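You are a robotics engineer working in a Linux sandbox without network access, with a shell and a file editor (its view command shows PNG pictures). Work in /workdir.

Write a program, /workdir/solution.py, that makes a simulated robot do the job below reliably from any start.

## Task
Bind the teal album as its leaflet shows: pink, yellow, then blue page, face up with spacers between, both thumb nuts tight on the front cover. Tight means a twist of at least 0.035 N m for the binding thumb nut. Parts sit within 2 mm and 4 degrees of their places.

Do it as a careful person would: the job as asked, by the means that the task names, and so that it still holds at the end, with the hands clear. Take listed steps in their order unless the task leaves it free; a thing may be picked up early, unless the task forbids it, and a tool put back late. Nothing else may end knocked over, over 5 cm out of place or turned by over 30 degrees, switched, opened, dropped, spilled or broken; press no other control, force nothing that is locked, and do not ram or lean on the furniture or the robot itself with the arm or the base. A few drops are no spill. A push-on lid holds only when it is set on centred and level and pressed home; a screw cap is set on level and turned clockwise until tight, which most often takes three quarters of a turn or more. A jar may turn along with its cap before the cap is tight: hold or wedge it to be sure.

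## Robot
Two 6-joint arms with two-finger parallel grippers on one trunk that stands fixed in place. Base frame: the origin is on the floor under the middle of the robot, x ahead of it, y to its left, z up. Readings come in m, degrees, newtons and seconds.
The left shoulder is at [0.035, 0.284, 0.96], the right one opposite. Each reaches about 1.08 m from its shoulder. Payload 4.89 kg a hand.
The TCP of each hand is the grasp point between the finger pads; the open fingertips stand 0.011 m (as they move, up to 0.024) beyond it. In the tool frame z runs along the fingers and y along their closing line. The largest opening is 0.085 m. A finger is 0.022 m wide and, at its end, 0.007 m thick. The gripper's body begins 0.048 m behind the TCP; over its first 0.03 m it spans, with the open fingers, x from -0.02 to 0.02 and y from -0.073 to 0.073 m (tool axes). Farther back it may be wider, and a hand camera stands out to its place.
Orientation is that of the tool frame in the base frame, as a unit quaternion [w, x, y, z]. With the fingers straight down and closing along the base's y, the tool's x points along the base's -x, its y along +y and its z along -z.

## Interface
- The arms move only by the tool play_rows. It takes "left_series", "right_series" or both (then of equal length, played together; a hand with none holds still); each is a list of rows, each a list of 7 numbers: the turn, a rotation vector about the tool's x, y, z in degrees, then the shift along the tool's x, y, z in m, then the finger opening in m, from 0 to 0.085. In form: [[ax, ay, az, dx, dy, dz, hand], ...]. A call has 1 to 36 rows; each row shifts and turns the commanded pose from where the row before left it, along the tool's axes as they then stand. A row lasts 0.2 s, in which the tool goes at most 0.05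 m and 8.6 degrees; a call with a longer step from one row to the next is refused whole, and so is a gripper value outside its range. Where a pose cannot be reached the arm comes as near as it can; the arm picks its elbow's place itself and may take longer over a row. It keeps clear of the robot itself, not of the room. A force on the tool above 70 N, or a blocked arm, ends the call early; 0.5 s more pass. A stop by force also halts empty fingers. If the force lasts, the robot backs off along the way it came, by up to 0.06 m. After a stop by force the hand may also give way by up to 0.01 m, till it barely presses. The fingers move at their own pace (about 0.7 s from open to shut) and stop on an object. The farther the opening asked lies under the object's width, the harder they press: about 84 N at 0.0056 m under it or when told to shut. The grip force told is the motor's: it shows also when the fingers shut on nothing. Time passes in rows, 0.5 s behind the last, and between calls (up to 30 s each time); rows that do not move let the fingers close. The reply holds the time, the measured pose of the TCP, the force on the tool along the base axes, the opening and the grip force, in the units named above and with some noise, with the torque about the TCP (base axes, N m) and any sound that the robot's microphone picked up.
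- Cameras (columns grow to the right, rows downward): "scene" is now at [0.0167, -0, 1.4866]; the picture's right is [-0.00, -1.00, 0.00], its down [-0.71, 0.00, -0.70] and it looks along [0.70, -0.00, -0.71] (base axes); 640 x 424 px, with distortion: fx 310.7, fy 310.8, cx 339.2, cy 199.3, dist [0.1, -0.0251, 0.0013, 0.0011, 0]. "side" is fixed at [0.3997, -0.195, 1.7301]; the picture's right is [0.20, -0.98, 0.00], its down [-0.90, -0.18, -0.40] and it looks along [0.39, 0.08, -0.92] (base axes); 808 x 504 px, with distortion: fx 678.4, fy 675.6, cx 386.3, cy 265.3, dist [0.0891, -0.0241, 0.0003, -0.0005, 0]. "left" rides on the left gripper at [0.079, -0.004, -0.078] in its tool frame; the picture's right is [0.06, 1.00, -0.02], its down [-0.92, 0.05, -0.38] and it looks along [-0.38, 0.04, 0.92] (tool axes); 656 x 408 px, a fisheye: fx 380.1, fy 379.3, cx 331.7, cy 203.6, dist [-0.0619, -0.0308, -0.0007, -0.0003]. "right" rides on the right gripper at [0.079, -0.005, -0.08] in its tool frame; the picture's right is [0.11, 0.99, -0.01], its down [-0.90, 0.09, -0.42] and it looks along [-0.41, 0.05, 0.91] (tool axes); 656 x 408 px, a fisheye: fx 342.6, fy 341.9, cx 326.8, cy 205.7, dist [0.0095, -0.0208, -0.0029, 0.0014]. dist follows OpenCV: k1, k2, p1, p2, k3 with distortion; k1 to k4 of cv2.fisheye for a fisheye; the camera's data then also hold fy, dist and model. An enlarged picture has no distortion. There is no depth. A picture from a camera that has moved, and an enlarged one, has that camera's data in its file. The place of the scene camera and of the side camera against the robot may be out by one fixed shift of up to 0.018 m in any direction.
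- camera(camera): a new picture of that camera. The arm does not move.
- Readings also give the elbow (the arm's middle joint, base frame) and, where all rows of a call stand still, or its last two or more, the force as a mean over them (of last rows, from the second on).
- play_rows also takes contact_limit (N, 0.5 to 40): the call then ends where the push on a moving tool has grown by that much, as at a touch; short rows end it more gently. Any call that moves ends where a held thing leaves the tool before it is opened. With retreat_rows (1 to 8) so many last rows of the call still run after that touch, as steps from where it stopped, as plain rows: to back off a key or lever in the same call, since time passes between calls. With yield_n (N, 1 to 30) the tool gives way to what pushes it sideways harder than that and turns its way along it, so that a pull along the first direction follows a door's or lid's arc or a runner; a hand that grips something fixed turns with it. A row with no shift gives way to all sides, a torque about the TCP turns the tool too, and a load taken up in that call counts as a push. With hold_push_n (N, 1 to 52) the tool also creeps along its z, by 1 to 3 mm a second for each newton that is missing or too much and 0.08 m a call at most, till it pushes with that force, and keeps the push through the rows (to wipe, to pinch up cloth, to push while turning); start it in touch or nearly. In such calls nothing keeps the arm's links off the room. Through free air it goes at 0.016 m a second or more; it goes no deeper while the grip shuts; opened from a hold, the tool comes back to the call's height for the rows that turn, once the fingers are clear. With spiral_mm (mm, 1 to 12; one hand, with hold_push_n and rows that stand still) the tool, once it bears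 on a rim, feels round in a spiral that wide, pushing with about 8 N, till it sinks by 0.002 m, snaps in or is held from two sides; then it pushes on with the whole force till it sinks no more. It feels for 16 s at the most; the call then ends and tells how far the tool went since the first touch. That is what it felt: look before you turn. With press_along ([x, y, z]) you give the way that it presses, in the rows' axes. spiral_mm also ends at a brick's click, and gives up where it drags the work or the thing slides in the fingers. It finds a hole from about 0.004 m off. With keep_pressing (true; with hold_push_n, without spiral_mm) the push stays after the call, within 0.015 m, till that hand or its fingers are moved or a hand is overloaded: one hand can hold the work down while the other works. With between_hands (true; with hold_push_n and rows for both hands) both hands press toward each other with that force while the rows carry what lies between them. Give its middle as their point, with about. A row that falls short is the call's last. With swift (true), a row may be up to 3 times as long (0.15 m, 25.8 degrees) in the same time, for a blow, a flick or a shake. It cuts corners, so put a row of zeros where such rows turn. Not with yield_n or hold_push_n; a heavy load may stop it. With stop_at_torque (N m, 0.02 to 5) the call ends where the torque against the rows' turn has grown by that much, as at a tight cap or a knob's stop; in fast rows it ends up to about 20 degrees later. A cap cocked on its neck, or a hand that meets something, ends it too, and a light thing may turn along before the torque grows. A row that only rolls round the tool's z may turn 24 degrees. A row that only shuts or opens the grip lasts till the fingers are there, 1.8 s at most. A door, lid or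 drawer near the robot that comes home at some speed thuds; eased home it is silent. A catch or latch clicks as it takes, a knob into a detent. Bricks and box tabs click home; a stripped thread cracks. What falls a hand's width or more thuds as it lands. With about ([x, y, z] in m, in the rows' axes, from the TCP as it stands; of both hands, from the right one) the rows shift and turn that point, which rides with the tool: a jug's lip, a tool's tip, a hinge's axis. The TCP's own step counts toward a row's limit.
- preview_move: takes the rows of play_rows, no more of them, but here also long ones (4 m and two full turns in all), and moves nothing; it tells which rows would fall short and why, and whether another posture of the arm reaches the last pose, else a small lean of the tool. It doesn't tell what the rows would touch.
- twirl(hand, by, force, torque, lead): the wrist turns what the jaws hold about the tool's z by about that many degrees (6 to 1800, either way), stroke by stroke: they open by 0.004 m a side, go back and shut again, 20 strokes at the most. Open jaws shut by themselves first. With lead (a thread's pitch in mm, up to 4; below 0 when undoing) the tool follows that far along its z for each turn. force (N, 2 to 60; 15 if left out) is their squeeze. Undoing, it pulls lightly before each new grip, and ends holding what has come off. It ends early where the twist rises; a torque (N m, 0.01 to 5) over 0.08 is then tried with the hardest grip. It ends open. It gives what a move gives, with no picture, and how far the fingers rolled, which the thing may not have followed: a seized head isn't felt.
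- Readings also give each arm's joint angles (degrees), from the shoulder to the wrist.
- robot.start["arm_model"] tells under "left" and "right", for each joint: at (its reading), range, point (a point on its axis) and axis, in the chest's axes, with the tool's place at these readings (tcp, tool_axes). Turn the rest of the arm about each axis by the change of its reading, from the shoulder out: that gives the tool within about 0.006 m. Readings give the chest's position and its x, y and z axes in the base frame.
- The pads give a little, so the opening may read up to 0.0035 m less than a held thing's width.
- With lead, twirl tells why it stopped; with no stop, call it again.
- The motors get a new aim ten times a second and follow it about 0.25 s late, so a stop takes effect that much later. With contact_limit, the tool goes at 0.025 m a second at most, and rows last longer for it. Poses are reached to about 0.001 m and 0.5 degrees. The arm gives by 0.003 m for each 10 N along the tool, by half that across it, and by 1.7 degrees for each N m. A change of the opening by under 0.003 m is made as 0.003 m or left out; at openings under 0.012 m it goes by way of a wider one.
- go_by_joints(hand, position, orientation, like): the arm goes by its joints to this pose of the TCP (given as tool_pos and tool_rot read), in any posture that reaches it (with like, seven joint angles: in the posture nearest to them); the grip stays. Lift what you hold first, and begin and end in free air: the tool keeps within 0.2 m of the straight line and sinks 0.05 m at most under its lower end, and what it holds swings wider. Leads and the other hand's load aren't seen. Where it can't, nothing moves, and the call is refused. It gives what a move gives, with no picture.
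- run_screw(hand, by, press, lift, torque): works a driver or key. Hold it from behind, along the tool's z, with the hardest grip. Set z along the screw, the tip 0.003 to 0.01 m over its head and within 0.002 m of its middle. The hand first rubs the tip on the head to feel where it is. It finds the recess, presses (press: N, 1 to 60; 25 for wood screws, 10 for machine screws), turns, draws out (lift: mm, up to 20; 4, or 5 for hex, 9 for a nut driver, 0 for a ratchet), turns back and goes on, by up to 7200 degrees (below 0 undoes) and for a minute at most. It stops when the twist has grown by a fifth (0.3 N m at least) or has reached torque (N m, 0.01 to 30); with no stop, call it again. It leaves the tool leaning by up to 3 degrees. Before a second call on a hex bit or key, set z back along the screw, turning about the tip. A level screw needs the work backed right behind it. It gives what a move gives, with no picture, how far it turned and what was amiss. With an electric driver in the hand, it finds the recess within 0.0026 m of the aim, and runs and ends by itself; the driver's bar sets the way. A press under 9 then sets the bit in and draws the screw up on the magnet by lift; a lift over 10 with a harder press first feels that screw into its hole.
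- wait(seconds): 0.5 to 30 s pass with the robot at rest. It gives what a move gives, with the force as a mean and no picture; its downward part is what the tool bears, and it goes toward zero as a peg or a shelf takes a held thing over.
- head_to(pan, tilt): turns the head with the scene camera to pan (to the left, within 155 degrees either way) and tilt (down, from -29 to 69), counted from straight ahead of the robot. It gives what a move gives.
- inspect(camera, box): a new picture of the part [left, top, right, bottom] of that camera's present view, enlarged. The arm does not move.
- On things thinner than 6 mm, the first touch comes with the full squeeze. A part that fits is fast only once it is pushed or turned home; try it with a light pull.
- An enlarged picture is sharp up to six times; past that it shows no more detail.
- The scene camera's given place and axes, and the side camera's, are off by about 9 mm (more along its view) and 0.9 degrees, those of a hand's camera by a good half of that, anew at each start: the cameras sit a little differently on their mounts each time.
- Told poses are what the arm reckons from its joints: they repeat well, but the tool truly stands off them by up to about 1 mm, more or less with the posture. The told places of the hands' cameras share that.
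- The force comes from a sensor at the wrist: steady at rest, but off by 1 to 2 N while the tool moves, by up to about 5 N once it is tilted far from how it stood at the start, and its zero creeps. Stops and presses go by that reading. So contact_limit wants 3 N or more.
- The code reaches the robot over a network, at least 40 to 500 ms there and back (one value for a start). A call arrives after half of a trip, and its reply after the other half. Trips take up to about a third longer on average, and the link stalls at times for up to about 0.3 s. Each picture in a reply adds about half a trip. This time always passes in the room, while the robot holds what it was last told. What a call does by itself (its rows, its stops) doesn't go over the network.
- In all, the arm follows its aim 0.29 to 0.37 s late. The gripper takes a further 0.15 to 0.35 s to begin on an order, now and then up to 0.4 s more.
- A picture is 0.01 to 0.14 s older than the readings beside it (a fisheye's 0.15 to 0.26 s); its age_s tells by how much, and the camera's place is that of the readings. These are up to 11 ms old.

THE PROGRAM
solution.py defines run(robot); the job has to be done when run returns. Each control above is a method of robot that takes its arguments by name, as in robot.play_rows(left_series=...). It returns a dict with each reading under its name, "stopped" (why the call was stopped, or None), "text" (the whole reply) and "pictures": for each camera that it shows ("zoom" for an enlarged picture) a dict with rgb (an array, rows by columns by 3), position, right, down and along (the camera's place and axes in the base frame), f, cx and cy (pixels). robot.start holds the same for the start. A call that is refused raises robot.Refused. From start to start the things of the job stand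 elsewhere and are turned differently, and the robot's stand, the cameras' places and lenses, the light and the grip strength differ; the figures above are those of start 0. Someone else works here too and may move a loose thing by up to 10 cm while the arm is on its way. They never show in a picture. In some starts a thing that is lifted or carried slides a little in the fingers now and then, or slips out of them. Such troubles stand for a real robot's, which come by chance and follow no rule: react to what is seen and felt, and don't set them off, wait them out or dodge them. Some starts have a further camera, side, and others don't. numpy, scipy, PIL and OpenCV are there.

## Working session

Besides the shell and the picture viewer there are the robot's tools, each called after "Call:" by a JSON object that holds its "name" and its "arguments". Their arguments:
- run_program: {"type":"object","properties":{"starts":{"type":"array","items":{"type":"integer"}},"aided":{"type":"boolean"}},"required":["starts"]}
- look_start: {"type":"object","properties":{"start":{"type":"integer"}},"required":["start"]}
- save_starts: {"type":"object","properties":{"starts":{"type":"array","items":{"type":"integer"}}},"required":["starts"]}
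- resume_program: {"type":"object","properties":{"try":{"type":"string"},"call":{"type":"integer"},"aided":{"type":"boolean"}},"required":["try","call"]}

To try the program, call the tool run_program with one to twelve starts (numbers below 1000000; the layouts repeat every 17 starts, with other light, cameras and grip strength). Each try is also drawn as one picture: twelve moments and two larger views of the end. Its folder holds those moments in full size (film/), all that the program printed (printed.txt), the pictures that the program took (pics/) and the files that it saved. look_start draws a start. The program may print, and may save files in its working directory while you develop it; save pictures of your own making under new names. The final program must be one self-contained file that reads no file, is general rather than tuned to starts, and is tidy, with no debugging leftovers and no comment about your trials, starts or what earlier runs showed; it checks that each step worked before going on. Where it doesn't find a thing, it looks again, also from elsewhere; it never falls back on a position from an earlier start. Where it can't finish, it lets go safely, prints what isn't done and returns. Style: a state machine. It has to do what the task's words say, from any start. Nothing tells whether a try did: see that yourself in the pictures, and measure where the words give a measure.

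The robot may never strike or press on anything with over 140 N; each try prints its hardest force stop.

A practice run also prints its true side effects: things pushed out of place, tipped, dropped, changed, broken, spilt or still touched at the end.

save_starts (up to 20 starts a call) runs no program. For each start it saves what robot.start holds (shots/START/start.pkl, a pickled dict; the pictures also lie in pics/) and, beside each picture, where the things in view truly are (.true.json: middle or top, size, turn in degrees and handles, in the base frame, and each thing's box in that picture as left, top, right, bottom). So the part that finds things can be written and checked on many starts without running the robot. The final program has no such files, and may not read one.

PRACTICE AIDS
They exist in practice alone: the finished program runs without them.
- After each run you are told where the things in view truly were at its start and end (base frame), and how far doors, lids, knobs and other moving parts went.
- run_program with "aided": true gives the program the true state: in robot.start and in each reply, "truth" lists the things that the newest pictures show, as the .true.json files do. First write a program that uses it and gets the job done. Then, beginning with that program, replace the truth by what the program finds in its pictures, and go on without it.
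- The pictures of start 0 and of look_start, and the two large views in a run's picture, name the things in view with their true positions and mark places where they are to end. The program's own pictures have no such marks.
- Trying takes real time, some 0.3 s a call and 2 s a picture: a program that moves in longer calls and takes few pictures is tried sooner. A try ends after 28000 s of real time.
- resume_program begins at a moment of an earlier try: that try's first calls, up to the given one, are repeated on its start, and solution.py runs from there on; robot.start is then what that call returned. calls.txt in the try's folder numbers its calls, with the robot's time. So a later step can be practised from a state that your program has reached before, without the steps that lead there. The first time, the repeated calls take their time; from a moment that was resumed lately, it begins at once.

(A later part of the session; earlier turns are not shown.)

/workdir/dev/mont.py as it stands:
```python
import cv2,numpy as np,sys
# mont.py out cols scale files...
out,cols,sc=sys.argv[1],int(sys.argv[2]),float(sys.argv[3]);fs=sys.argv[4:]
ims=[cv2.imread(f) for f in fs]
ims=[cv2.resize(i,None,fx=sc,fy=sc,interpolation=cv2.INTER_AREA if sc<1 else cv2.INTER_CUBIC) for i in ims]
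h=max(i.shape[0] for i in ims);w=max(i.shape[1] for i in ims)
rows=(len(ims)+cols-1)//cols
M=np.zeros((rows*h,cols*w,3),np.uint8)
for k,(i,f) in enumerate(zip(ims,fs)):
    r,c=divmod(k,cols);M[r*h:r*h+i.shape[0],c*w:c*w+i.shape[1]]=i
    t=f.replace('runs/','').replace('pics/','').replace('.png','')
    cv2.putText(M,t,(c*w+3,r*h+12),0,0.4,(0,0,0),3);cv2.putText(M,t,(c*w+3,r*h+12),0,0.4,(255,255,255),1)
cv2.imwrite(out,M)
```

```bash
mkdir -p /workdir/src; cd /workdir; cat > src/10_geometry.py <<'E'


# ---------------------------------------------------------------- geometry

def unit(v):
    v = np.asarray(v, float)
    return v / np.linalg.norm(v, axis=-1, keepdims=True)


def norm(v):
    return np.linalg.norm(v, axis=-1)


def bearing(v):
    return np.degrees(np.arctan2(v[1], v[0]))


def level(degrees):
    """The horizontal unit vector with this bearing."""
    return np.array([np.cos(np.radians(degrees)), np.sin(np.radians(degrees)), 0.0])


def angle_between(a, b):
    return np.degrees(np.arccos(np.clip(unit(a) @ unit(b), -1, 1)))


def turn(axis, degrees):
    return Rotation.from_rotvec(unit(axis) * degrees, degrees=True).as_matrix()


def swing(a, b):
    """The smallest rotation that takes direction a to direction b."""
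    axis = np.cross(a, b)
    return np.eye(3) if norm(axis) < 1e-9 else turn(axis, angle_between(a, b))


def pointing_down(heading):
    """Tool axes with the fingers down and the hand camera toward this bearing."""
    x = level(heading)
    return np.column_stack([x, np.cross(x, UP), -UP])


def box_corners(low, high):
    return np.array(list(itertools.product(*zip(low, high))), float)


class Pose:
    """A rigid transform: R holds the axes as columns, p is the origin."""

    def __init__(self, R=None, p=(0, 0, 0)):
        self.R = np.eye(3) if R is None else np.array(R, float)
        self.p = np.array(p, float)

    @staticmethod
    def from_vector(v):
        return Pose(Rotation.from_rotvec(v[:3]).as_matrix(), v[3:6])

    def __matmul__(self, other):
        return Pose(self.R @ other.R, self(other.p))

    def __call__(self, points):
        return np.asarray(points, float) @ self.R.T + self.p

    def inverse(self):
        return Pose(self.R.T, -self.R.T @ self.p)

    def shifted(self, by):
        return Pose(self.R, self.p + by)

    def at_height(self, z):
        return Pose(self.R, [self.p[0], self.p[1], z])

    def levelled(self):
        return Pose(swing(self.R[:, 2], UP) @ self.R, self.p)

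    def angle_to(self, other):
        return np.degrees(Rotation.from_matrix(self.R.T @ other.R).magnitude())

    @property
    def tilt(self):
        return angle_between(self.R[:, 2], UP)

    @property
    def yaw(self):
        return bearing(self.R[:, 0])
E
cat > src/20_view.py <<'E'


# ---------------------------------------------------------------- pictures

class View:
    """A picture with its camera. A hand camera's view also knows its arm."""

    def __init__(self, picture, arm=None):
        self.rgb = np.asarray(picture["rgb"], np.float32)
        axes = np.column_stack([picture["right"], picture["down"], picture["along"]])
        self.told = Pose(Rotation.from_matrix(axes).as_matrix(), picture["position"])
        self.focal = np.array([picture["f"], picture.get("fy", picture["f"])], float)
        self.centre = np.array([picture["cx"], picture["cy"]], float)
        self.model = picture.get("model")
        self.dist = picture.get("dist")
        self.size = np.array(self.rgb.shape[1::-1])
        self.clear = np.ones(self.rgb.shape[:2], np.uint8)
        self.pose = self.told
        self.tool = None
        if arm is not None:
            self.pose = self.told @ arm.camera_error
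            self.tool = self.told @ arm.camera_told.inverse()
            self._mask_fingers(arm.width)

    def _mask_fingers(self, width):
        for corners in finger_hulls(width):
            outline = cv2.convexHull(np.clip(self.project(self.tool(corners)), -2e4, 2e4).astype(np.int32))
            cv2.fillConvexPoly(self.clear, outline, 0)

    def pixels(self, local):
        """Pixels of points that are given in the camera's own axes."""
        xy = local[..., :2] / np.maximum(local[..., 2:], 1e-4)
        r = np.maximum(norm(xy), 1e-9)[..., None]
        if self.model == "fisheye":
            a = np.arctan(r)
            xy = xy / r * a * (1 + sum(k * a ** (2 * i + 2) for i, k in enumerate(self.dist)))
        elif self.dist is not None:
            r2 = np.minimum(r * r, 2.5)
            xy = xy * (1 + self.dist[0] * r2 + self.dist[1] * r2 * r2)
        return xy * self.focal + self.centre

    def project(self, points):
        return self.pixels((np.asarray(points, float) - self.pose.p) @ self.pose.R)

    def rays(self, pixels):
        """Directions in the base frame, for any picture but a whole fisheye's."""
        seen = (np.asarray(pixels, float) - self.centre) / self.focal
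        xy = seen
        if self.dist is not None:
            for _ in range(8):
                r2 = norm(xy)[..., None] ** 2
                xy = seen / (1 + self.dist[0] * r2 + self.dist[1] * r2 * r2)
        return unit(np.concatenate([xy, np.ones_like(xy[..., :1])], -1)) @ self.pose.R.T

    def on_level(self, pixels, z):
        rays = self.rays(pixels)
        return self.pose.p + rays * (z - self.pose.p[2]) / rays[..., 2:]

    def sample(self, points):
        """Colours at a 2-D array of points, and whether each point is in clear view."""
        px = self.project(points).astype(np.float32)
        colours = cv2.remap(self.rgb, px, None, cv2.INTER_LINEAR, borderMode=cv2.BORDER_REPLICATE)
        return colours, cv2.remap(self.clear, px, None, cv2.INTER_NEAREST) > 0

    def pixel_size(self, point):
        return norm(np.asarray(point) - self.pose.p) / self.focal[0]


class Plan:
    """A view redrawn as seen straight onto the x-y plane of a frame."""

    def __init__(self, view, frame, half_size, step):
        self.view, self.frame, self.step = view, frame, step
        self.half = np.round(np.broadcast_to(half_size, 2) / step).astype(int)
        grid = np.stack(np.meshgrid(*(np.arange(2 * n + 1) for n in self.half)), -1)
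        self.rgb, self.clear = view.sample(self.points(grid))

    def points(self, pixels):
        xy = (np.asarray(pixels, float) - self.half) * self.step
        return self.frame(np.concatenate([xy, np.zeros_like(xy[..., :1])], -1))

    def pixels(self, points):
        return self.frame.inverse()(points)[..., :2] / self.step + self.half
E
cat > src/50_arm.py <<'E'


# ---------------------------------------------------------------- arms

def fingertip_reach(width):
    """How far the fingertips stand beyond the TCP at this opening."""
    return float(np.interp(width, [0, 0.017, 0.03, 0.045, 0.06, 0.085],
                           [0.0238, 0.0238, 0.0231, 0.0213, 0.0186, 0.0107]))


def finger_hulls(width):
    """Convex point sets in the tool frame that enclose the fingers and their links."""
    tip, inner = fingertip_reach(width), width / 2
    pad = box_corners((-0.012, inner - 0.001, tip - 0.04), (0.012, inner + 0.009, tip + 0.001))
    back = np.vstack([box_corners((-0.009, inner, tip - 0.04), (0.009, inner + 0.015, tip - 0.017)),
                      box_corners((-0.015, inner, tip - 0.06), (0.015, inner + 0.024, tip - 0.036))])
    links = np.vstack([box_corners((-0.021, inner + 0.001, tip - 0.06), (0.021, inner + 0.034, tip - 0.037)),
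                       box_corners((-0.021, 0.003, -0.085), (0.021, 0.07, -0.07))])
    return [hull * (1, side, 1) for hull in (pad, back, links) for side in (1, -1)]


class Arm:
    """One arm with its gripper and hand camera."""

    def __init__(self, robot, side):
        self.robot, self.side = robot, side
        self._read(robot.start)
        self.aim = self.pose
        self.opening = min(self.width, MAX_OPENING)
        self.lens = View(robot.start["pictures"].get(side) or robot.camera(camera=side)["pictures"][side])
        self._mounts = [self.pose.inverse() @ self.lens.told]
        self.camera_told = self._mounts[0]
        self.camera_error = Pose()
        self.calibrated = False
        self._measure_links(robot.start["arm_model"][side], robot.start["chest position"])

    def _measure_links(self, model, chest):
        pan, shoulder, _, elbow, wrist, bend, _ = np.array(model["point"]) + chest
        across, along = unit(model["axis"][1]), np.array(model["tool_axes"][2])
        tcp = np.array(model["tcp"]) + chest
        self.base = pan
        self.hand_length = (tcp - bend) @ along
        centre = tcp - self.hand_length * along
        self.side_offset = (centre - pan) @ across
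        self.wrist_length = norm(centre - bend)
        self.upper_arm = norm(np.cross(elbow - shoulder, across))
        self.forearm = norm(np.cross(wrist - elbow, across))
        self.roll_limit = model["range"][6][1] - 3

    def _read(self, reply):
        w, x, y, z = reply[self.side + "_tool_rot"]
        self.pose = Pose(Rotation.from_quat([x, y, z, w]).as_matrix(), reply[self.side + "_tool_pos"])
        self.width = reply[self.side + "_gripper_width"]
        self.force = np.array(reply[self.side + "_ft_force"])
        self.torque = np.array(reply[self.side + "_wrist_torque"])
        self.reply = reply

    @property
    def camera(self):
        """The hand camera in the tool frame."""
        return self.camera_told @ self.camera_error

    # -- reach

    def _wrist(self, p, along):
        """The wrist's centre, the axis of its bend and the forearm's end for a tool at p."""
        centre = p - self.hand_length * along
        out = centre - self.base
        lean = np.degrees(np.arcsin(np.clip(self.side_offset / norm(out[:2]), -1, 1)))
        across = level(bearing(out) - lean + 90)
        bend = unit(np.cross(along, across))
        return centre, bend, centre - self.wrist_length * bend - self.side_offset * across

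    def roll(self, pose):
        """The last joint's angle at this pose, counted about the tool's z."""
        _, bend, _ = self._wrist(pose.p, pose.R[:, 2])
        return -bearing(pose.R.T @ -bend)

    def with_roll(self, p, along, roll):
        _, bend, _ = self._wrist(p, along)
        return Pose(np.column_stack([-bend, np.cross(along, -bend), along]) @ turn(UP, roll), p)

    def reaches(self, pose):
        _, _, end = self._wrist(pose.p, pose.R[:, 2])
        out = end - self.base
        return (norm(out[:2]) > 0.17 and 0.22 < norm(out) < self.upper_arm + self.forearm - 0.006
                and abs(self.roll(pose)) < self.roll_limit)

    def body(self, pose):
        """Spheres (centres, radii) round the hand, its camera and the wrist."""
        centre, bend, end = self._wrist(pose.p, pose.R[:, 2])
        hand = pose([self.camera_told.p + (0.004, 0, -0.012), (0, 0.04, -0.05), (0, -0.04, -0.05), (0, 0, -0.12)])
        wrist = [centre, centre - self.wrist_length * bend, end]
        return np.vstack([hand, wrist]), np.array([0.032, 0.025, 0.025, 0.045, 0.065, 0.065, 0.07])

    # -- motion

    def play(self, poses, rest=0, **options):
        """Run through these poses, a row each. Returns why the arm stopped early, or None."""
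        poses = list(poses)
        poses += [poses[-1] if poses else self.aim] * rest
        for first in range(0, len(poses), MAX_ROWS):
            rows, last = [], self.aim
            for pose in poses[first:first + MAX_ROWS]:
                step = last.inverse() @ pose
                rows.append([*Rotation.from_matrix(step.R).as_rotvec(degrees=True).tolist(),
                             *step.p.tolist(), float(self.opening)])
                last = pose
            self._read(self.robot.play_rows(**{self.side + "_series": rows}, **options))
            stopped = self.reply["stopped"]
            if stopped or norm(self.pose.p - last.p) > 0.005:
                self._resume_from(self.aim, last)
                return stopped or "fell short"
            self.aim = last
        return None

    def _resume_from(self, start, end):
        """After an early stop the commanded pose lies on the way, as far along as the tool got."""
        way = end.p - start.p
        on_way = start.p + way * ((self.pose.p - start.p) @ way) / max(way @ way, 1e-12)
        straight = start.angle_to(end) < 0.3 and norm(on_way - self.pose.p) < 0.002
        self.aim = Pose(end.R, on_way) if straight else self.pose

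    def path(self, start, end, step=0.04):
        """Poses on a straight line, rolling the way round that the last joint allows."""
        a, b = start.R[:, 2], end.R[:, 2]
        roll_a, roll_b = self.roll(start), self.roll(end)
        count = int(max(norm(end.p - start.p) / step, start.angle_to(end) / 8)) + 1
        while True:
            poses = [self.with_roll(start.p + t * (end.p - start.p), unit(a + t * (b - a)),
                                    roll_a + t * (roll_b - roll_a)) for t in np.linspace(0, 1, count + 1)]
            if all(p.angle_to(q) < 8.4 for p, q in zip(poses, poses[1:])):
                return poses[1:]
            count += 1

    def move(self, *targets, step=0.04, rest=0, **options):
        poses, last = [], self.aim
        for target in targets:
            if norm(target.p - last.p) > 1e-5 or last.angle_to(target) > 1e-3:
                poses += self.path(last, target, step)
                last = target
        return self.play(poses, rest, **options)

    def set_opening(self, opening):
        self.opening = float(np.clip(opening, 0, MAX_OPENING))
        self.play([], rest=2)

    # -- looking

    def snap(self, box):
        picture = self.robot.inspect(camera=self.side, box=[int(v) for v in box])["pictures"]["zoom"]
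        if not self.calibrated:
            self._mounts.append(self.pose.inverse() @ View(picture).told)
            self.camera_told = Pose(Rotation.from_matrix([m.R for m in self._mounts]).mean().as_matrix(),
                                    np.median([m.p for m in self._mounts], 0))
        return View(picture, self)

    def look(self, points, margin=0.0):
        """An enlarged picture that takes in these points, with a margin in metres round them."""
        local = (self.pose @ self.camera).inverse()(np.reshape(points, (-1, 3)))
        depth = np.maximum(local[:, 2:], 0.02)
        flat = np.clip(np.vstack([(local[:, :2] + s * margin) / depth for s in (-1, 1)]), -1.1, 1.1)
        low, high = flat.min(0), flat.max(0)
        middle, half = (low + high) / 2, (high - low).max() / 2
        # The enlargement is always square, so a flat box through its middle asks for all of it.
        ends = self.lens.pixels(np.array([[middle[0] - half, middle[1], 1], [middle[0] + half, middle[1], 1]]))
        left, right = np.clip(ends[:, 0], [0, 24], self.lens.size[0] - np.array([24, 0]))
        row = np.clip(ends[:, 1].mean(), 12, self.lens.size[1] - 12)
        return self.snap([left, row - 12, max(right + 1, left + 24), row + 12])

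    def viewpoint(self, target, distance, heading, slant=15, side_slant=0, raised=5):
        """The tool pose at which the camera sees the target from this bearing, slant and distance,
        `raised` degrees above the middle of its picture."""
        sight = self.camera.R @ turn((1, 0, 0), raised) @ UP
        upright = np.degrees(np.arctan2(-sight[0], sight[2]))
        R = pointing_down(heading) @ turn((1, 0, 0), side_slant) @ turn((0, 1, 0), upright - slant)
        return Pose(R, target - R @ (self.camera.p + distance * sight))
E
cat > src/00_head.py <<'E'
import itertools

import cv2
import numpy as np
from scipy import ndimage
from scipy.optimize import least_squares
from scipy.spatial import cKDTree
from scipy.spatial.transform import Rotation

UP = np.array([0.0, 0.0, 1.0])
MAX_OPENING = 0.085
MAX_ROWS = 36
E
cat > dev/collect1.py <<'E'

import pickle
def run(robot):
    L=Arm(robot,'left');A=Arm(robot,'right')
    out=[];T={}
    def note(r):
        for t in r.get('truth') or []: T[(t['name'],tuple(np.round(t['centre'],2)))]=t
    note(robot.start)
    insp=robot.inspect
    class Rb:
        def __getattr__(s,k): return getattr(robot,k)
        def inspect(s,**kw):
            r=insp(**kw); note(r); a={'left':L,'right':A}.get(kw['camera'])
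            out.append(dict(tag=tag,cam=kw['camera'],box=kw['box'],pic=r['pictures']['zoom'],width=a and a.width,tool=a and (a.pose.R,a.pose.p))); return r
    rb=Rb();L.robot=A.robot=rb
    def park(a):
        s=np.sign(a.base[1])
        print(a.move(a.aim.at_height(1.12),a.with_roll(np.array([0.36,s*0.62,1.12]),-UP,0)))
    park(L);park(A)
    r=robot.camera(camera='scene');note(r);out.append(dict(tag='scene',cam='scene',pic=r['pictures']['scene']))
    th=lambda n:[t for t in T.values() if n in t['name']]
    b=th('back cover')[0];c=np.array(b['centre']);c[2]=b['foot_top_z'][0];yaw=b['yaw']
    F=Pose(turn(UP,yaw),c)
    for a in (A,L):
        h=bearing(a.base-c)
        ok=True
        for k,(dh,dist,sl,ss) in enumerate([(0,0.3,20,0),(-70,0.21,20,0),(-20,0.2,42,0),(0,0.2,22,20),(0,0.2,22,-20),(20,0.21,8,0),(70,0.21,20,0),(130,0.24,15,0)]):
            p=a.viewpoint(c,dist,h+dh*(1 if a is L else 1),sl,ss,raised=8)
            if not a.reaches(p): print('no reach',a.side,k); continue
            s=a.move(p,rest=2)
            if s: print(a.side,k,s)
            tag=f'cal{k}'; a.look(F(box_corners((-.064,-.049,0),(.064,.049,0.003)).tolist()+[(-.055,.03,.05),(-.055,-.03,.05)]),0.012)
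        # posts
        for k,(hd,off) in enumerate([(180,(0.025,0,0.08)),(-90,(-0.09,0,0.08))]):
            p=Pose(pointing_down(yaw+hd),F(off))
            if a.reaches(p):
                a.opening=0.025 if k==0 else 0.017
                a.move(p.shifted(UP*0.03),p,rest=2);tag=f'posts{k}'
                a.look(F([(-.055,.03,.05),(-.055,-.03,.05)]),0.015)
                if a is A:
                    for y in (-1,1): a.look(F([(-.055,.03*y,.05)]),0.02)
                a.move(p.shifted(UP*0.03))
        a.opening=0.085
        for x in ((0,0.27) if a is A else (-0.27,)):
            t=F((x,-0.024,0))
            for sl in (10,20,30,40):
                p=a.viewpoint(t,0.38,bearing(a.base-t),sl,raised=14)
                if a.reaches(p): break
            else: continue
            a.move(a.aim.at_height(p.p[2]),p,rest=2);tag='survey';a.look(t,0.24)
        # close views
        for t in th('spacer')+th('page')+th('front')+th('nut'):
            q=np.array(t['centre'])
            if (F.inverse()(q)[0]<-0.1)!=(a is L): continue
            for sl in (20,30,40,50):
                p=a.viewpoint(q,0.2,bearing(a.base-q),sl,raised=5)
                if a.reaches(p): break
            else: print('no reach',t['name']);continue
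            s=a.move(p,rest=2);tag='close '+t['name'];a.look(q,0.085 if 'album' in t['name'] else 0.06);out[-1]['thing']=t
            if s: print(tag,s)
        a.move(a.aim.at_height(1.0).shifted(unit((a.base-a.aim.p)*(1,1,0))*0.1))
        park(a)
    pickle.dump(dict(shots=out,truth=list(T.values()),start={k:v for k,v in robot.start.items()},mount={a.side:(a.camera_told.R,a.camera_told.p) for a in (L,A)}),open('data.pkl','wb'))
E
cat src/00_head.py src/10_geometry.py src/20_view.py src/50_arm.py dev/collect1.py > solution.py
```

```text
(no output)
```

Call:
{"name": "run_program", "arguments": {"starts": [3], "aided": true}}

```text
start 3: the program ran to its end; ended at 121 s after 79 calls; force stops 0; side effects: none; picture: runs/006_start3/film.png
truly, at the start (base frame, m): spacer strip middle [0.49, 0.248, 0.741], turned 57.0 degrees; pink album page middle [0.944, -0.066, 0.745], turned -40.0 degrees; spacer strip middle [0.577, 0.32, 0.742], turned -4.0 degrees; yellow album page middle [0.595, 0.1, 0.745], turned -43.0 degrees; spacer strip middle [0.943, -0.252, 0.744], turned -38.0 degrees; blue album page middle [0.678, 0.187, 0.745], turned -46.0 degrees; spacer strip middle [1.05, -0.134, 0.744], turned -154.0 degrees; album front cover middle [0.854, -0.203, 0.745], turned -146.0 degrees; binding thumb nut middle [0.687, -0.013, 0.745], turned 85.0 degrees; binding thumb nut middle [0.745, -0.11, 0.745], turned 20.0 degrees; album parts board middle [0.77, 0.017, 0.737], turned -43.0 degrees; album back cover middle [0.787, 0.032, 0.766], turned -43.0 degrees; album leaflet middle [0.937, 0.213, 0.867], turned -42.0 degrees
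truly, at the end (base frame, m): spacer strip middle [0.49, 0.248, 0.741], turned 57.0 degrees; pink album page middle [0.944, -0.066, 0.745], turned -40.0 degrees; spacer strip middle [0.577, 0.32, 0.742], turned -4.0 degrees; yellow album page middle [0.595, 0.1, 0.745], turned -43.0 degrees; spacer strip middle [0.943, -0.252, 0.744], turned -38.0 degrees; blue album page middle [0.678, 0.187, 0.745], turned -46.0 degrees; spacer strip middle [1.05, -0.134, 0.744], turned -154.0 degrees; album front cover middle [0.854, -0.203, 0.745], turned -146.0 degrees; binding thumb nut middle [0.687, -0.013, 0.745], turned 85.0 degrees; binding thumb nut middle [0.745, -0.11, 0.745], turned 20.0 degrees; yellow t-shirt middle [0.408, 0.841, 0.736], its own corners (two of the hem, then the upper outer ends) [[0.376, 0.589, 0.736], [0.158, 0.796, 0.737], [0.31, 1.073, 0.737], [0.645, 0.757, 0.737]], the middle of its top edge [0.532, 0.972, 0.736], 100% lying open
None
None
no reach right 5
None
None
```

```bash
cd /workdir; d=$(ls -d runs/*_start3 | tail -1); ls -la $d; python3 dev/mont.py dev/m.png 7 0.42 $(ls $d/pics/*.png | grep -v 000_)
```

```text
total 51488
drwxr-xr-x 4 agent agent     4096 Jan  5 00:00 .
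drwxr-xr-x 7 agent agent     4096 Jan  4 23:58 ..
-rw-r--r-- 1 agent agent     1508 Jan  1  1970 calls.txt
-rw-r--r-- 1 agent agent 50965355 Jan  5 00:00 data.pkl
drwxr-xr-x 2 agent agent     4096 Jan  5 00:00 film
-rw-r--r-- 1 agent agent  1708463 Jan  1  1970 film.png
drwxr-xr-x 2 agent agent     4096 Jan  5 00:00 pics
-rw-r--r-- 1 agent agent       37 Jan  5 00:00 printed.txt
-rw-r--r-- 1 agent agent    18496 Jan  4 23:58 solution.py
```

View /workdir/dev/m.png

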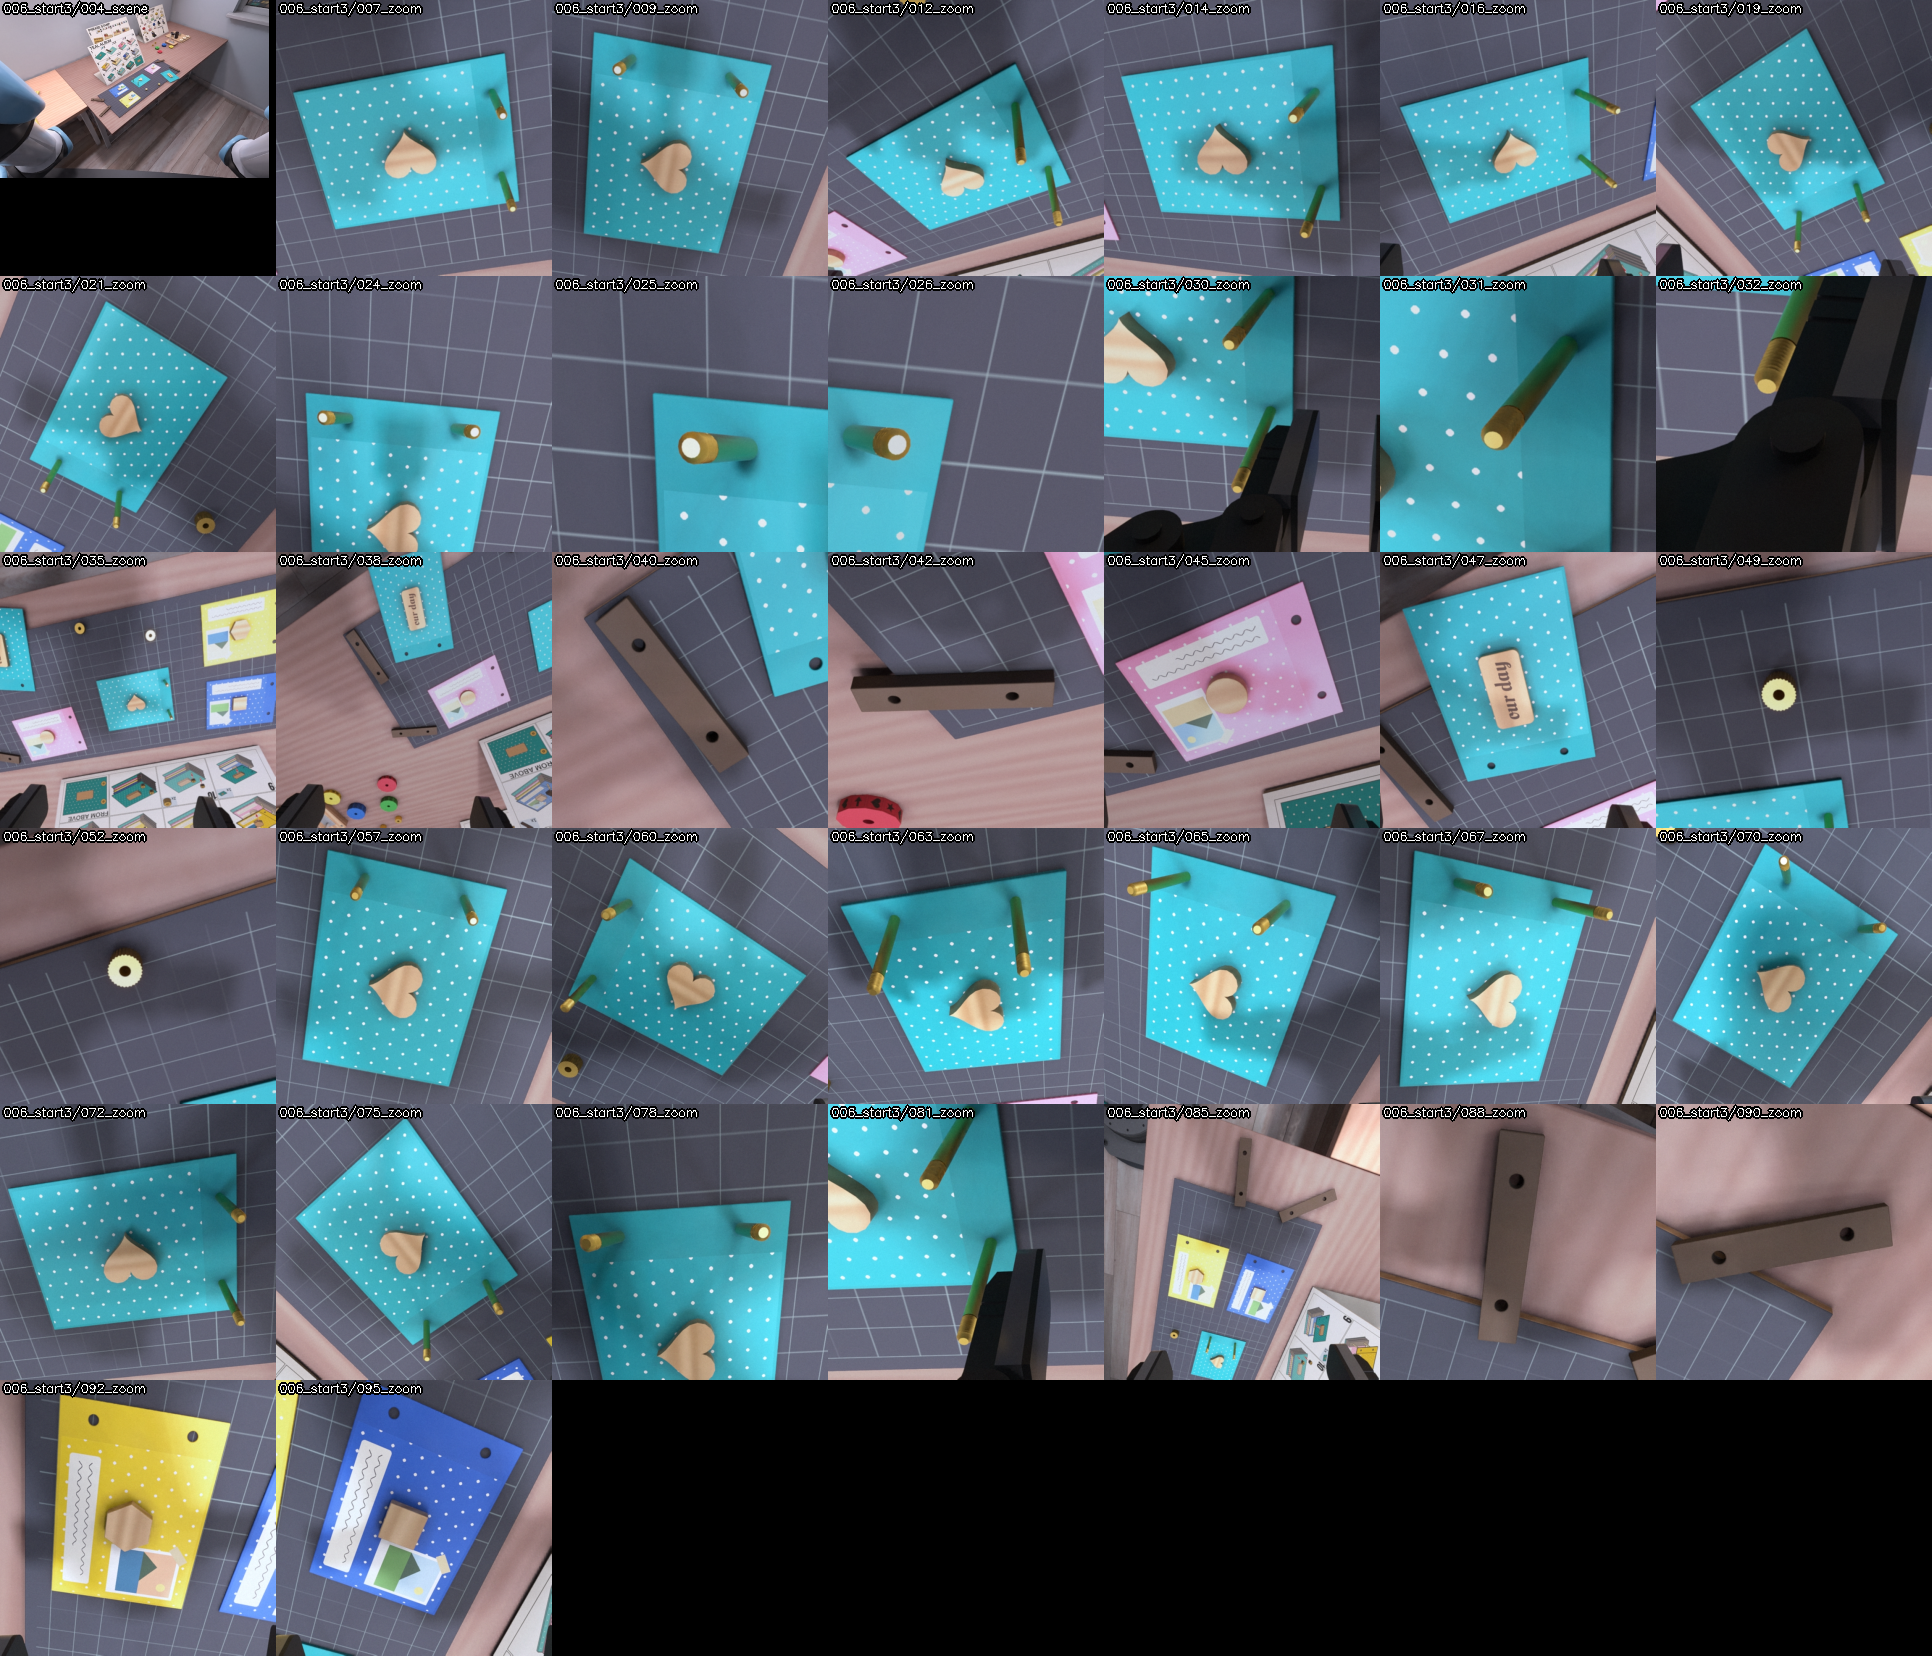

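Call:
{"name": "run_program", "arguments": {"starts": [5,7,9,11,12,13,15,19], "aided": true}}

```text
start 5: the program ran to its end; ended at 136 s after 77 calls; force stops 0; side effects: none; picture: runs/007_start5/film.png
truly, at the start (base frame, m): spacer strip middle [0.485, 0.185, 0.752], turned -166.0 degrees; pink album page middle [0.923, -0.115, 0.753], turned -49.0 degrees; spacer strip middle [0.582, 0.288, 0.746], turned 130.0 degrees; yellow album page middle [0.599, 0.096, 0.753], turned -52.0 degrees; spacer strip middle [0.951, -0.258, 0.752], turned -82.0 degrees; blue album page middle [0.696, 0.173, 0.753], turned -55.0 degrees; spacer strip middle [1.073, -0.174, 0.75], turned -122.0 degrees; album front cover middle [0.821, -0.243, 0.753], turned 6.0 degrees; binding thumb nut middle [0.669, -0.072, 0.753], turned 137.0 degrees; binding thumb nut middle [0.701, -0.112, 0.753], turned -139.0 degrees; album parts board middle [0.761, -0.01, 0.745], turned -52.0 degrees; album back cover middle [0.781, 0.003, 0.773], turned -52.0 degrees
truly, at the end (base frame, m): spacer strip middle [0.485, 0.185, 0.752], turned -166.0 degrees; pink album page middle [0.923, -0.115, 0.753], turned -49.0 degrees; spacer strip middle [0.582, 0.288, 0.746], turned 130.0 degrees; yellow album page middle [0.599, 0.096, 0.753], turned -52.0 degrees; spacer strip middle [0.951, -0.258, 0.752], turned -82.0 degrees; blue album page middle [0.696, 0.173, 0.753], turned -55.0 degrees; spacer strip middle [1.073, -0.174, 0.75], turned -122.0 degrees; album front cover middle [0.821, -0.243, 0.753], turned 6.0 degrees; binding thumb nut middle [0.669, -0.072, 0.753], turned 137.0 degrees; binding thumb nut middle [0.701, -0.112, 0.753], turned -139.0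 degrees
None
None
no reach right 5
None
no reach left 5
None

start 7: the program ran to its end; ended at 124 s after 79 calls; force stops 0; side effects: none; picture: runs/007_start7/film.png
truly, at the start (base frame, m): spacer strip middle [0.428, 0.237, 0.742], turned -29.0 degrees; pink album page middle [0.894, 0.006, 0.745], turned -36.0 degrees; spacer strip middle [0.545, 0.394, 0.738], turned -116.0 degrees; yellow album page middle [0.537, 0.137, 0.745], turned -39.0 degrees; spacer strip middle [0.771, -0.157, 0.738], turned 50.0 degrees; blue album page middle [0.614, 0.232, 0.745], turned -42.0 degrees; spacer strip middle [1.016, -0.103, 0.741], turned -55.0 degrees; album front cover middle [0.818, -0.103, 0.745], turned -42.0 degrees; binding thumb nut middle [0.614, 0.018, 0.745], turned -16.0 degrees; binding thumb nut middle [0.703, -0.065, 0.745], turned -74.0 degrees; album parts board middle [0.716, 0.072, 0.737], turned -39.0 degrees; album back cover middle [0.732, 0.089, 0.765], turned -39.0 degrees
truly, at the end (base frame, m): spacer strip middle [0.428, 0.237, 0.742], turned -29.0 degrees; pink album page middle [0.894, 0.006, 0.745], turned -36.0 degrees; spacer strip middle [0.545, 0.394, 0.738], turned -116.0 degrees; yellow album page middle [0.537, 0.137, 0.745], turned -39.0 degrees; spacer strip middle [0.771, -0.157, 0.738], turned 50.0 degrees; blue album page middle [0.614, 0.232, 0.745], turned -42.0 degrees; spacer strip middle [1.016, -0.103, 0.741], turned -55.0 degrees; album front cover middle [0.818, -0.103, 0.745], turned -42.0 degrees; binding thumb nut middle [0.614, 0.018, 0.745], turned -16.0 degrees; binding thumb nut middle [0.703, -0.065, 0.745], turned -74.0 degrees
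None
None
no reach right 5
None
None

start 9: the program ran to its end; ended at 114 s after 81 calls; force stops 0; side effects: none; picture: runs/007_start9/film.png
truly, at the start (base frame, m): spacer strip middle [0.414, 0.277, 0.739], turned -164.0 degrees; pink album page middle [0.869, -0.006, 0.742], turned -38.0 degrees; spacer strip middle [0.354, 0.209, 0.739], turned -94.0 degrees; yellow album page middle [0.517, 0.141, 0.742], turned -41.0 degrees; spacer strip middle [0.872, -0.18, 0.741], turned -14.0 degrees; blue album page middle [0.598, 0.233, 0.742], turned -44.0 degrees; spacer strip middle [0.96, -0.073, 0.741], turned 122.0 degrees; album front cover middle [0.767, -0.095, 0.742], turned 166.0 degrees; binding thumb nut middle [0.565, 0.031, 0.742], turned -133.0 degrees; binding thumb nut middle [0.628, -0.002, 0.742], turned -122.0 degrees; album back cover middle [0.711, 0.084, 0.762], turned -41.0 degrees; album parts board middle [0.693, 0.067, 0.734], turned -41.0 degrees; album leaflet middle [0.898, 0.241, 0.864], turned -37.0 degrees
truly, at the end (base frame, m): spacer strip middle [0.414, 0.277, 0.739], turned -164.0 degrees; pink album page middle [0.869, -0.006, 0.742], turned -38.0 degrees; spacer strip middle [0.354, 0.209, 0.739], turned -94.0 degrees; yellow album page middle [0.517, 0.141, 0.742], turned -41.0 degrees; spacer strip middle [0.872, -0.18, 0.741], turned -14.0 degrees; blue album page middle [0.598, 0.233, 0.742], turned -44.0 degrees; spacer strip middle [0.96, -0.073, 0.741], turned 122.0 degrees; album front cover middle [0.767, -0.095, 0.742], turned 166.0 degrees; binding thumb nut middle [0.565, 0.031, 0.742], turned -133.0 degrees; binding thumb nut middle [0.628, -0.002, 0.742], turned -122.0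 degrees
None
None
None
None

start 11: the program ran to its end; ended at 127 s after 81 calls; force stops 0; side effects: none; picture: runs/007_start11/film.png
truly, at the start (base frame, m): spacer strip middle [0.521, 0.286, 0.751], turned 12.0 degrees; pink album page middle [0.887, -0.063, 0.752], turned -40.0 degrees; spacer strip middle [0.569, 0.347, 0.75], turned -47.0 degrees; yellow album page middle [0.53, 0.107, 0.752], turned -43.0 degrees; spacer strip middle [0.923, -0.242, 0.751], turned 38.0 degrees; blue album page middle [0.614, 0.195, 0.752], turned -46.0 degrees; spacer strip middle [1.012, -0.112, 0.751], turned 171.0 degrees; album front cover middle [0.787, -0.137, 0.752], turned 148.0 degrees; binding thumb nut middle [0.617, 0.018, 0.752], turned 67.0 degrees; binding thumb nut middle [0.669, -0.075, 0.752], turned -41.0 degrees; album back cover middle [0.727, 0.037, 0.773], turned -43.0 degrees; album parts board middle [0.709, 0.021, 0.744], turned -43.0 degrees; album leaflet middle [0.869, 0.272, 0.874], turned -41.0 degrees
truly, at the end (base frame, m): spacer strip middle [0.521, 0.286, 0.751], turned 12.0 degrees; pink album page middle [0.887, -0.063, 0.752], turned -40.0 degrees; spacer strip middle [0.569, 0.347, 0.75], turned -47.0 degrees; yellow album page middle [0.53, 0.107, 0.752], turned -43.0 degrees; spacer strip middle [0.923, -0.242, 0.751], turned 38.0 degrees; blue album page middle [0.614, 0.195, 0.752], turned -46.0 degrees; spacer strip middle [1.012, -0.112, 0.751], turned 171.0 degrees; album front cover middle [0.787, -0.137, 0.752], turned 148.0 degrees; binding thumb nut middle [0.617, 0.018, 0.752], turned 67.0 degrees; binding thumb nut middle [0.669, -0.075, 0.752], turned -41.0 degrees; yellow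 t-shirt middle [0.347, 0.846, 0.744], its own corners (two of the hem, then the upper outer ends) [[0.315, 0.594, 0.743], [0.097, 0.801, 0.744], [0.25, 1.078, 0.745], [0.584, 0.761, 0.745]], the middle of its top edge [0.471, 0.977, 0.743], 100% lying open
None
None
None
None

start 12: the program ran to its end; ended at 87 s after 59 calls; force stops 0; side effects: none; picture: runs/007_start12/film.png
truly, at the start (base frame, m): spacer strip middle [0.447, -0.148, 0.744], turned -170.0 degrees; pink album page middle [0.677, -0.642, 0.747], turned -82.0 degrees; spacer strip middle [0.632, -0.194, 0.746], turned -80.0 degrees; yellow album page middle [0.522, -0.3, 0.747], turned -85.0 degrees; spacer strip middle [0.601, -0.783, 0.746], turned -59.0 degrees; blue album page middle [0.647, -0.289, 0.747], turned -88.0 degrees; spacer strip middle [0.761, -0.808, 0.74], turned 84.0 degrees; album front cover middle [0.538, -0.651, 0.747], turned 106.0 degrees; binding thumb nut middle [0.48, -0.462, 0.747], turned 33.0 degrees; binding thumb nut middle [0.493, -0.56, 0.747], turned -52.0 degrees; album parts board middle [0.599, -0.471, 0.739], turned -85.0 degrees; album back cover middle [0.624, -0.471, 0.767], turned -85.0 degrees
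truly, at the end (base frame, m): spacer strip middle [0.447, -0.148, 0.744], turned -170.0 degrees; pink album page middle [0.677, -0.642, 0.747], turned -82.0 degrees; spacer strip middle [0.632, -0.194, 0.746], turned -80.0 degrees; yellow album page middle [0.522, -0.3, 0.747], turned -85.0 degrees; spacer strip middle [0.601, -0.783, 0.746], turned -59.0 degrees; blue album page middle [0.647, -0.289, 0.747], turned -88.0 degrees; spacer strip middle [0.761, -0.808, 0.74], turned 84.0 degrees; album front cover middle [0.538, -0.651, 0.747], turned 106.0 degrees; binding thumb nut middle [0.48, -0.462, 0.747], turned 33.0 degrees; binding thumb nut middle [0.493, -0.56, 0.747], turned -52.0 degrees
None
None
None
no reach left 0
no reach left 1
no reach left 2
no reach left 3
no reach left 4
no reach left 5
no reach left 6
no reach left 7
None

start 13: the program ran to its end; ended at 128 s after 81 calls; force stops 0; side effects: none; picture: runs/007_start13/film.png
truly, at the start (base frame, m): spacer strip middle [0.448, 0.147, 0.746], turned 87.0 degrees; pink album page middle [0.837, -0.206, 0.749], turned -44.0 degrees; spacer strip middle [0.529, 0.218, 0.746], turned -5.0 degrees; yellow album page middle [0.502, -0.025, 0.749], turned -47.0 degrees; spacer strip middle [0.809, -0.434, 0.748], turned 17.0 degrees; blue album page middle [0.59, 0.058, 0.749], turned -50.0 degrees; spacer strip middle [0.963, -0.316, 0.746], turned 84.0 degrees; album front cover middle [0.744, -0.269, 0.75], turned 134.0 degrees; binding thumb nut middle [0.563, -0.152, 0.75], turned -81.0 degrees; binding thumb nut middle [0.622, -0.205, 0.75], turned -139.0 degrees; album parts board middle [0.67, -0.116, 0.741], turned -47.0 degrees; album back cover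 middle [0.688, -0.101, 0.77], turned -47.0 degrees; album leaflet middle [0.888, 0.063, 0.871], turned -46.0 degrees
truly, at the end (base frame, m): spacer strip middle [0.448, 0.147, 0.746], turned 87.0 degrees; pink album page middle [0.837, -0.206, 0.749], turned -44.0 degrees; spacer strip middle [0.529, 0.218, 0.746], turned -5.0 degrees; yellow album page middle [0.502, -0.025, 0.749], turned -47.0 degrees; spacer strip middle [0.809, -0.434, 0.748], turned 17.0 degrees; blue album page middle [0.59, 0.058, 0.749], turned -50.0 degrees; spacer strip middle [0.963, -0.316, 0.746], turned 84.0 degrees; album front cover middle [0.744, -0.269, 0.75], turned 134.0 degrees; binding thumb nut middle [0.563, -0.152, 0.75], turned -81.0 degrees; binding thumb nut middle [0.622, -0.205, 0.75], turned -139.0 degrees; yellow t-shirt middle [0.357, 0.729, 0.741], its own corners (two of the hem, then the upper outer ends) [[0.311, 0.479, 0.74], [0.104, 0.698, 0.741], [0.273, 0.966, 0.742], [0.588, 0.63, 0.742]], the middle of its top edge [0.488, 0.852, 0.74], 100% lying open
None
None
None
None

start 15: the program ran to its end; ended at 125 s after 81 calls; force stops 0; side effects: none; picture: runs/007_start15/film.png
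truly, at the start (base frame, m): spacer strip middle [0.432, 0.179, 0.757], turned 99.0 degrees; pink album page middle [0.78, -0.151, 0.758], turned -45.0 degrees; spacer strip middle [0.514, 0.233, 0.757], turned 122.0 degrees; yellow album page middle [0.444, 0.037, 0.758], turned -48.0 degrees; spacer strip middle [0.765, -0.315, 0.757], turned 119.0 degrees; blue album page middle [0.538, 0.12, 0.758], turned -51.0 degrees; spacer strip middle [0.931, -0.21, 0.755], turned -153.0 degrees; album front cover middle [0.679, -0.239, 0.759], turned 132.0 degrees; binding thumb nut middle [0.47, -0.076, 0.759], turned 23.0 degrees; binding thumb nut middle [0.553, -0.145, 0.759], turned 116.0 degrees; album leaflet middle [0.839, 0.099, 0.88], turned -49.0 degrees; album parts board middle [0.613, -0.057, 0.75], turned -48.0 degrees; album back cover middle [0.632, -0.043, 0.779], turned -48.0 degrees
truly, at the end (base frame, m): spacer strip middle [0.432, 0.179, 0.757], turned 99.0 degrees; pink album page middle [0.78, -0.151, 0.758], turned -45.0 degrees; spacer strip middle [0.514, 0.233, 0.757], turned 122.0 degrees; yellow album page middle [0.444, 0.037, 0.758], turned -48.0 degrees; spacer strip middle [0.765, -0.315, 0.757], turned 119.0 degrees; blue album page middle [0.538, 0.12, 0.758], turned -51.0 degrees; spacer strip middle [0.931, -0.21, 0.755], turned -153.0 degrees; album front cover middle [0.679, -0.239, 0.759], turned 132.0 degrees; binding thumb nut middle [0.47, -0.076, 0.759], turned 23.0 degrees; binding thumb nut middle [0.553, -0.145, 0.759], turned 116.0 degrees; yellow t-shirt middle [0.319, 0.794, 0.75], its own corners (two of the hem, then the upper outer ends) [[0.267, 0.545, 0.749], [0.066, 0.77, 0.75], [0.241, 1.033, 0.751],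 [0.548, 0.69, 0.751]], the middle of its top edge [0.453, 0.914, 0.749], 100% lying open
None
None
None
None

start 19: the program ran to its end; ended at 126 s after 81 calls; force stops 0; side effects: none; picture: runs/007_start19/film.png
truly, at the start (base frame, m): spacer strip middle [0.381, 0.309, 0.753], turned -128.0 degrees; pink album page middle [0.832, 0.047, 0.756], turned -37.0 degrees; spacer strip middle [0.436, 0.42, 0.75], turned -87.0 degrees; yellow album page middle [0.485, 0.179, 0.756], turned -40.0 degrees; spacer strip middle [0.824, -0.173, 0.755], turned -125.0 degrees; blue album page middle [0.562, 0.272, 0.756], turned -43.0 degrees; spacer strip middle [0.876, -0.158, 0.753], turned -125.0 degrees; album front cover middle [0.743, -0.04, 0.757], turned 139.0 degrees; binding thumb nut middle [0.561, 0.056, 0.757], turned -69.0 degrees; binding thumb nut middle [0.607, 0.005, 0.757], turned 86.0 degrees; album leaflet middle [0.853, 0.327, 0.879], turned -42.0 degrees; album parts board middle [0.659, 0.113, 0.749], turned -40.0 degrees; album back cover middle [0.675, 0.129, 0.776], turned -40.0 degrees; phrase stamp leaflet middle [1.077, 0.427, 0.879], turned -40.0 degrees
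truly, at the end (base frame, m): spacer strip middle [0.381, 0.309, 0.753], turned -128.0 degrees; pink album page middle [0.832, 0.047, 0.756], turned -37.0 degrees; spacer strip middle [0.436, 0.42, 0.75], turned -87.0 degrees; yellow album page middle [0.485, 0.179, 0.756], turned -40.0 degrees; spacer strip middle [0.824, -0.173, 0.755], turned -125.0 degrees; blue album page middle [0.562, 0.272, 0.756], turned -43.0 degrees; spacer strip middle [0.876, -0.158, 0.753], turned -125.0 degrees; album front cover middle [0.743, -0.04, 0.757], turned 139.0 degrees; binding thumb nut middle [0.561, 0.056, 0.757], turned -69.0 degrees; binding thumb nut middle [0.607, 0.005, 0.757], turned 86.0 degrees
None
None
None
None
```

```bash
cd /workdir; df -h . | tail -1; ls runs
```

```text
/dev/vda        252G  2.3G   79G   3% /
002_start0
003_start0
005_start0
005_start1
006_start3
007_start11
007_start12
007_start13
007_start15
007_start19
007_start5
007_start7
007_start9
```

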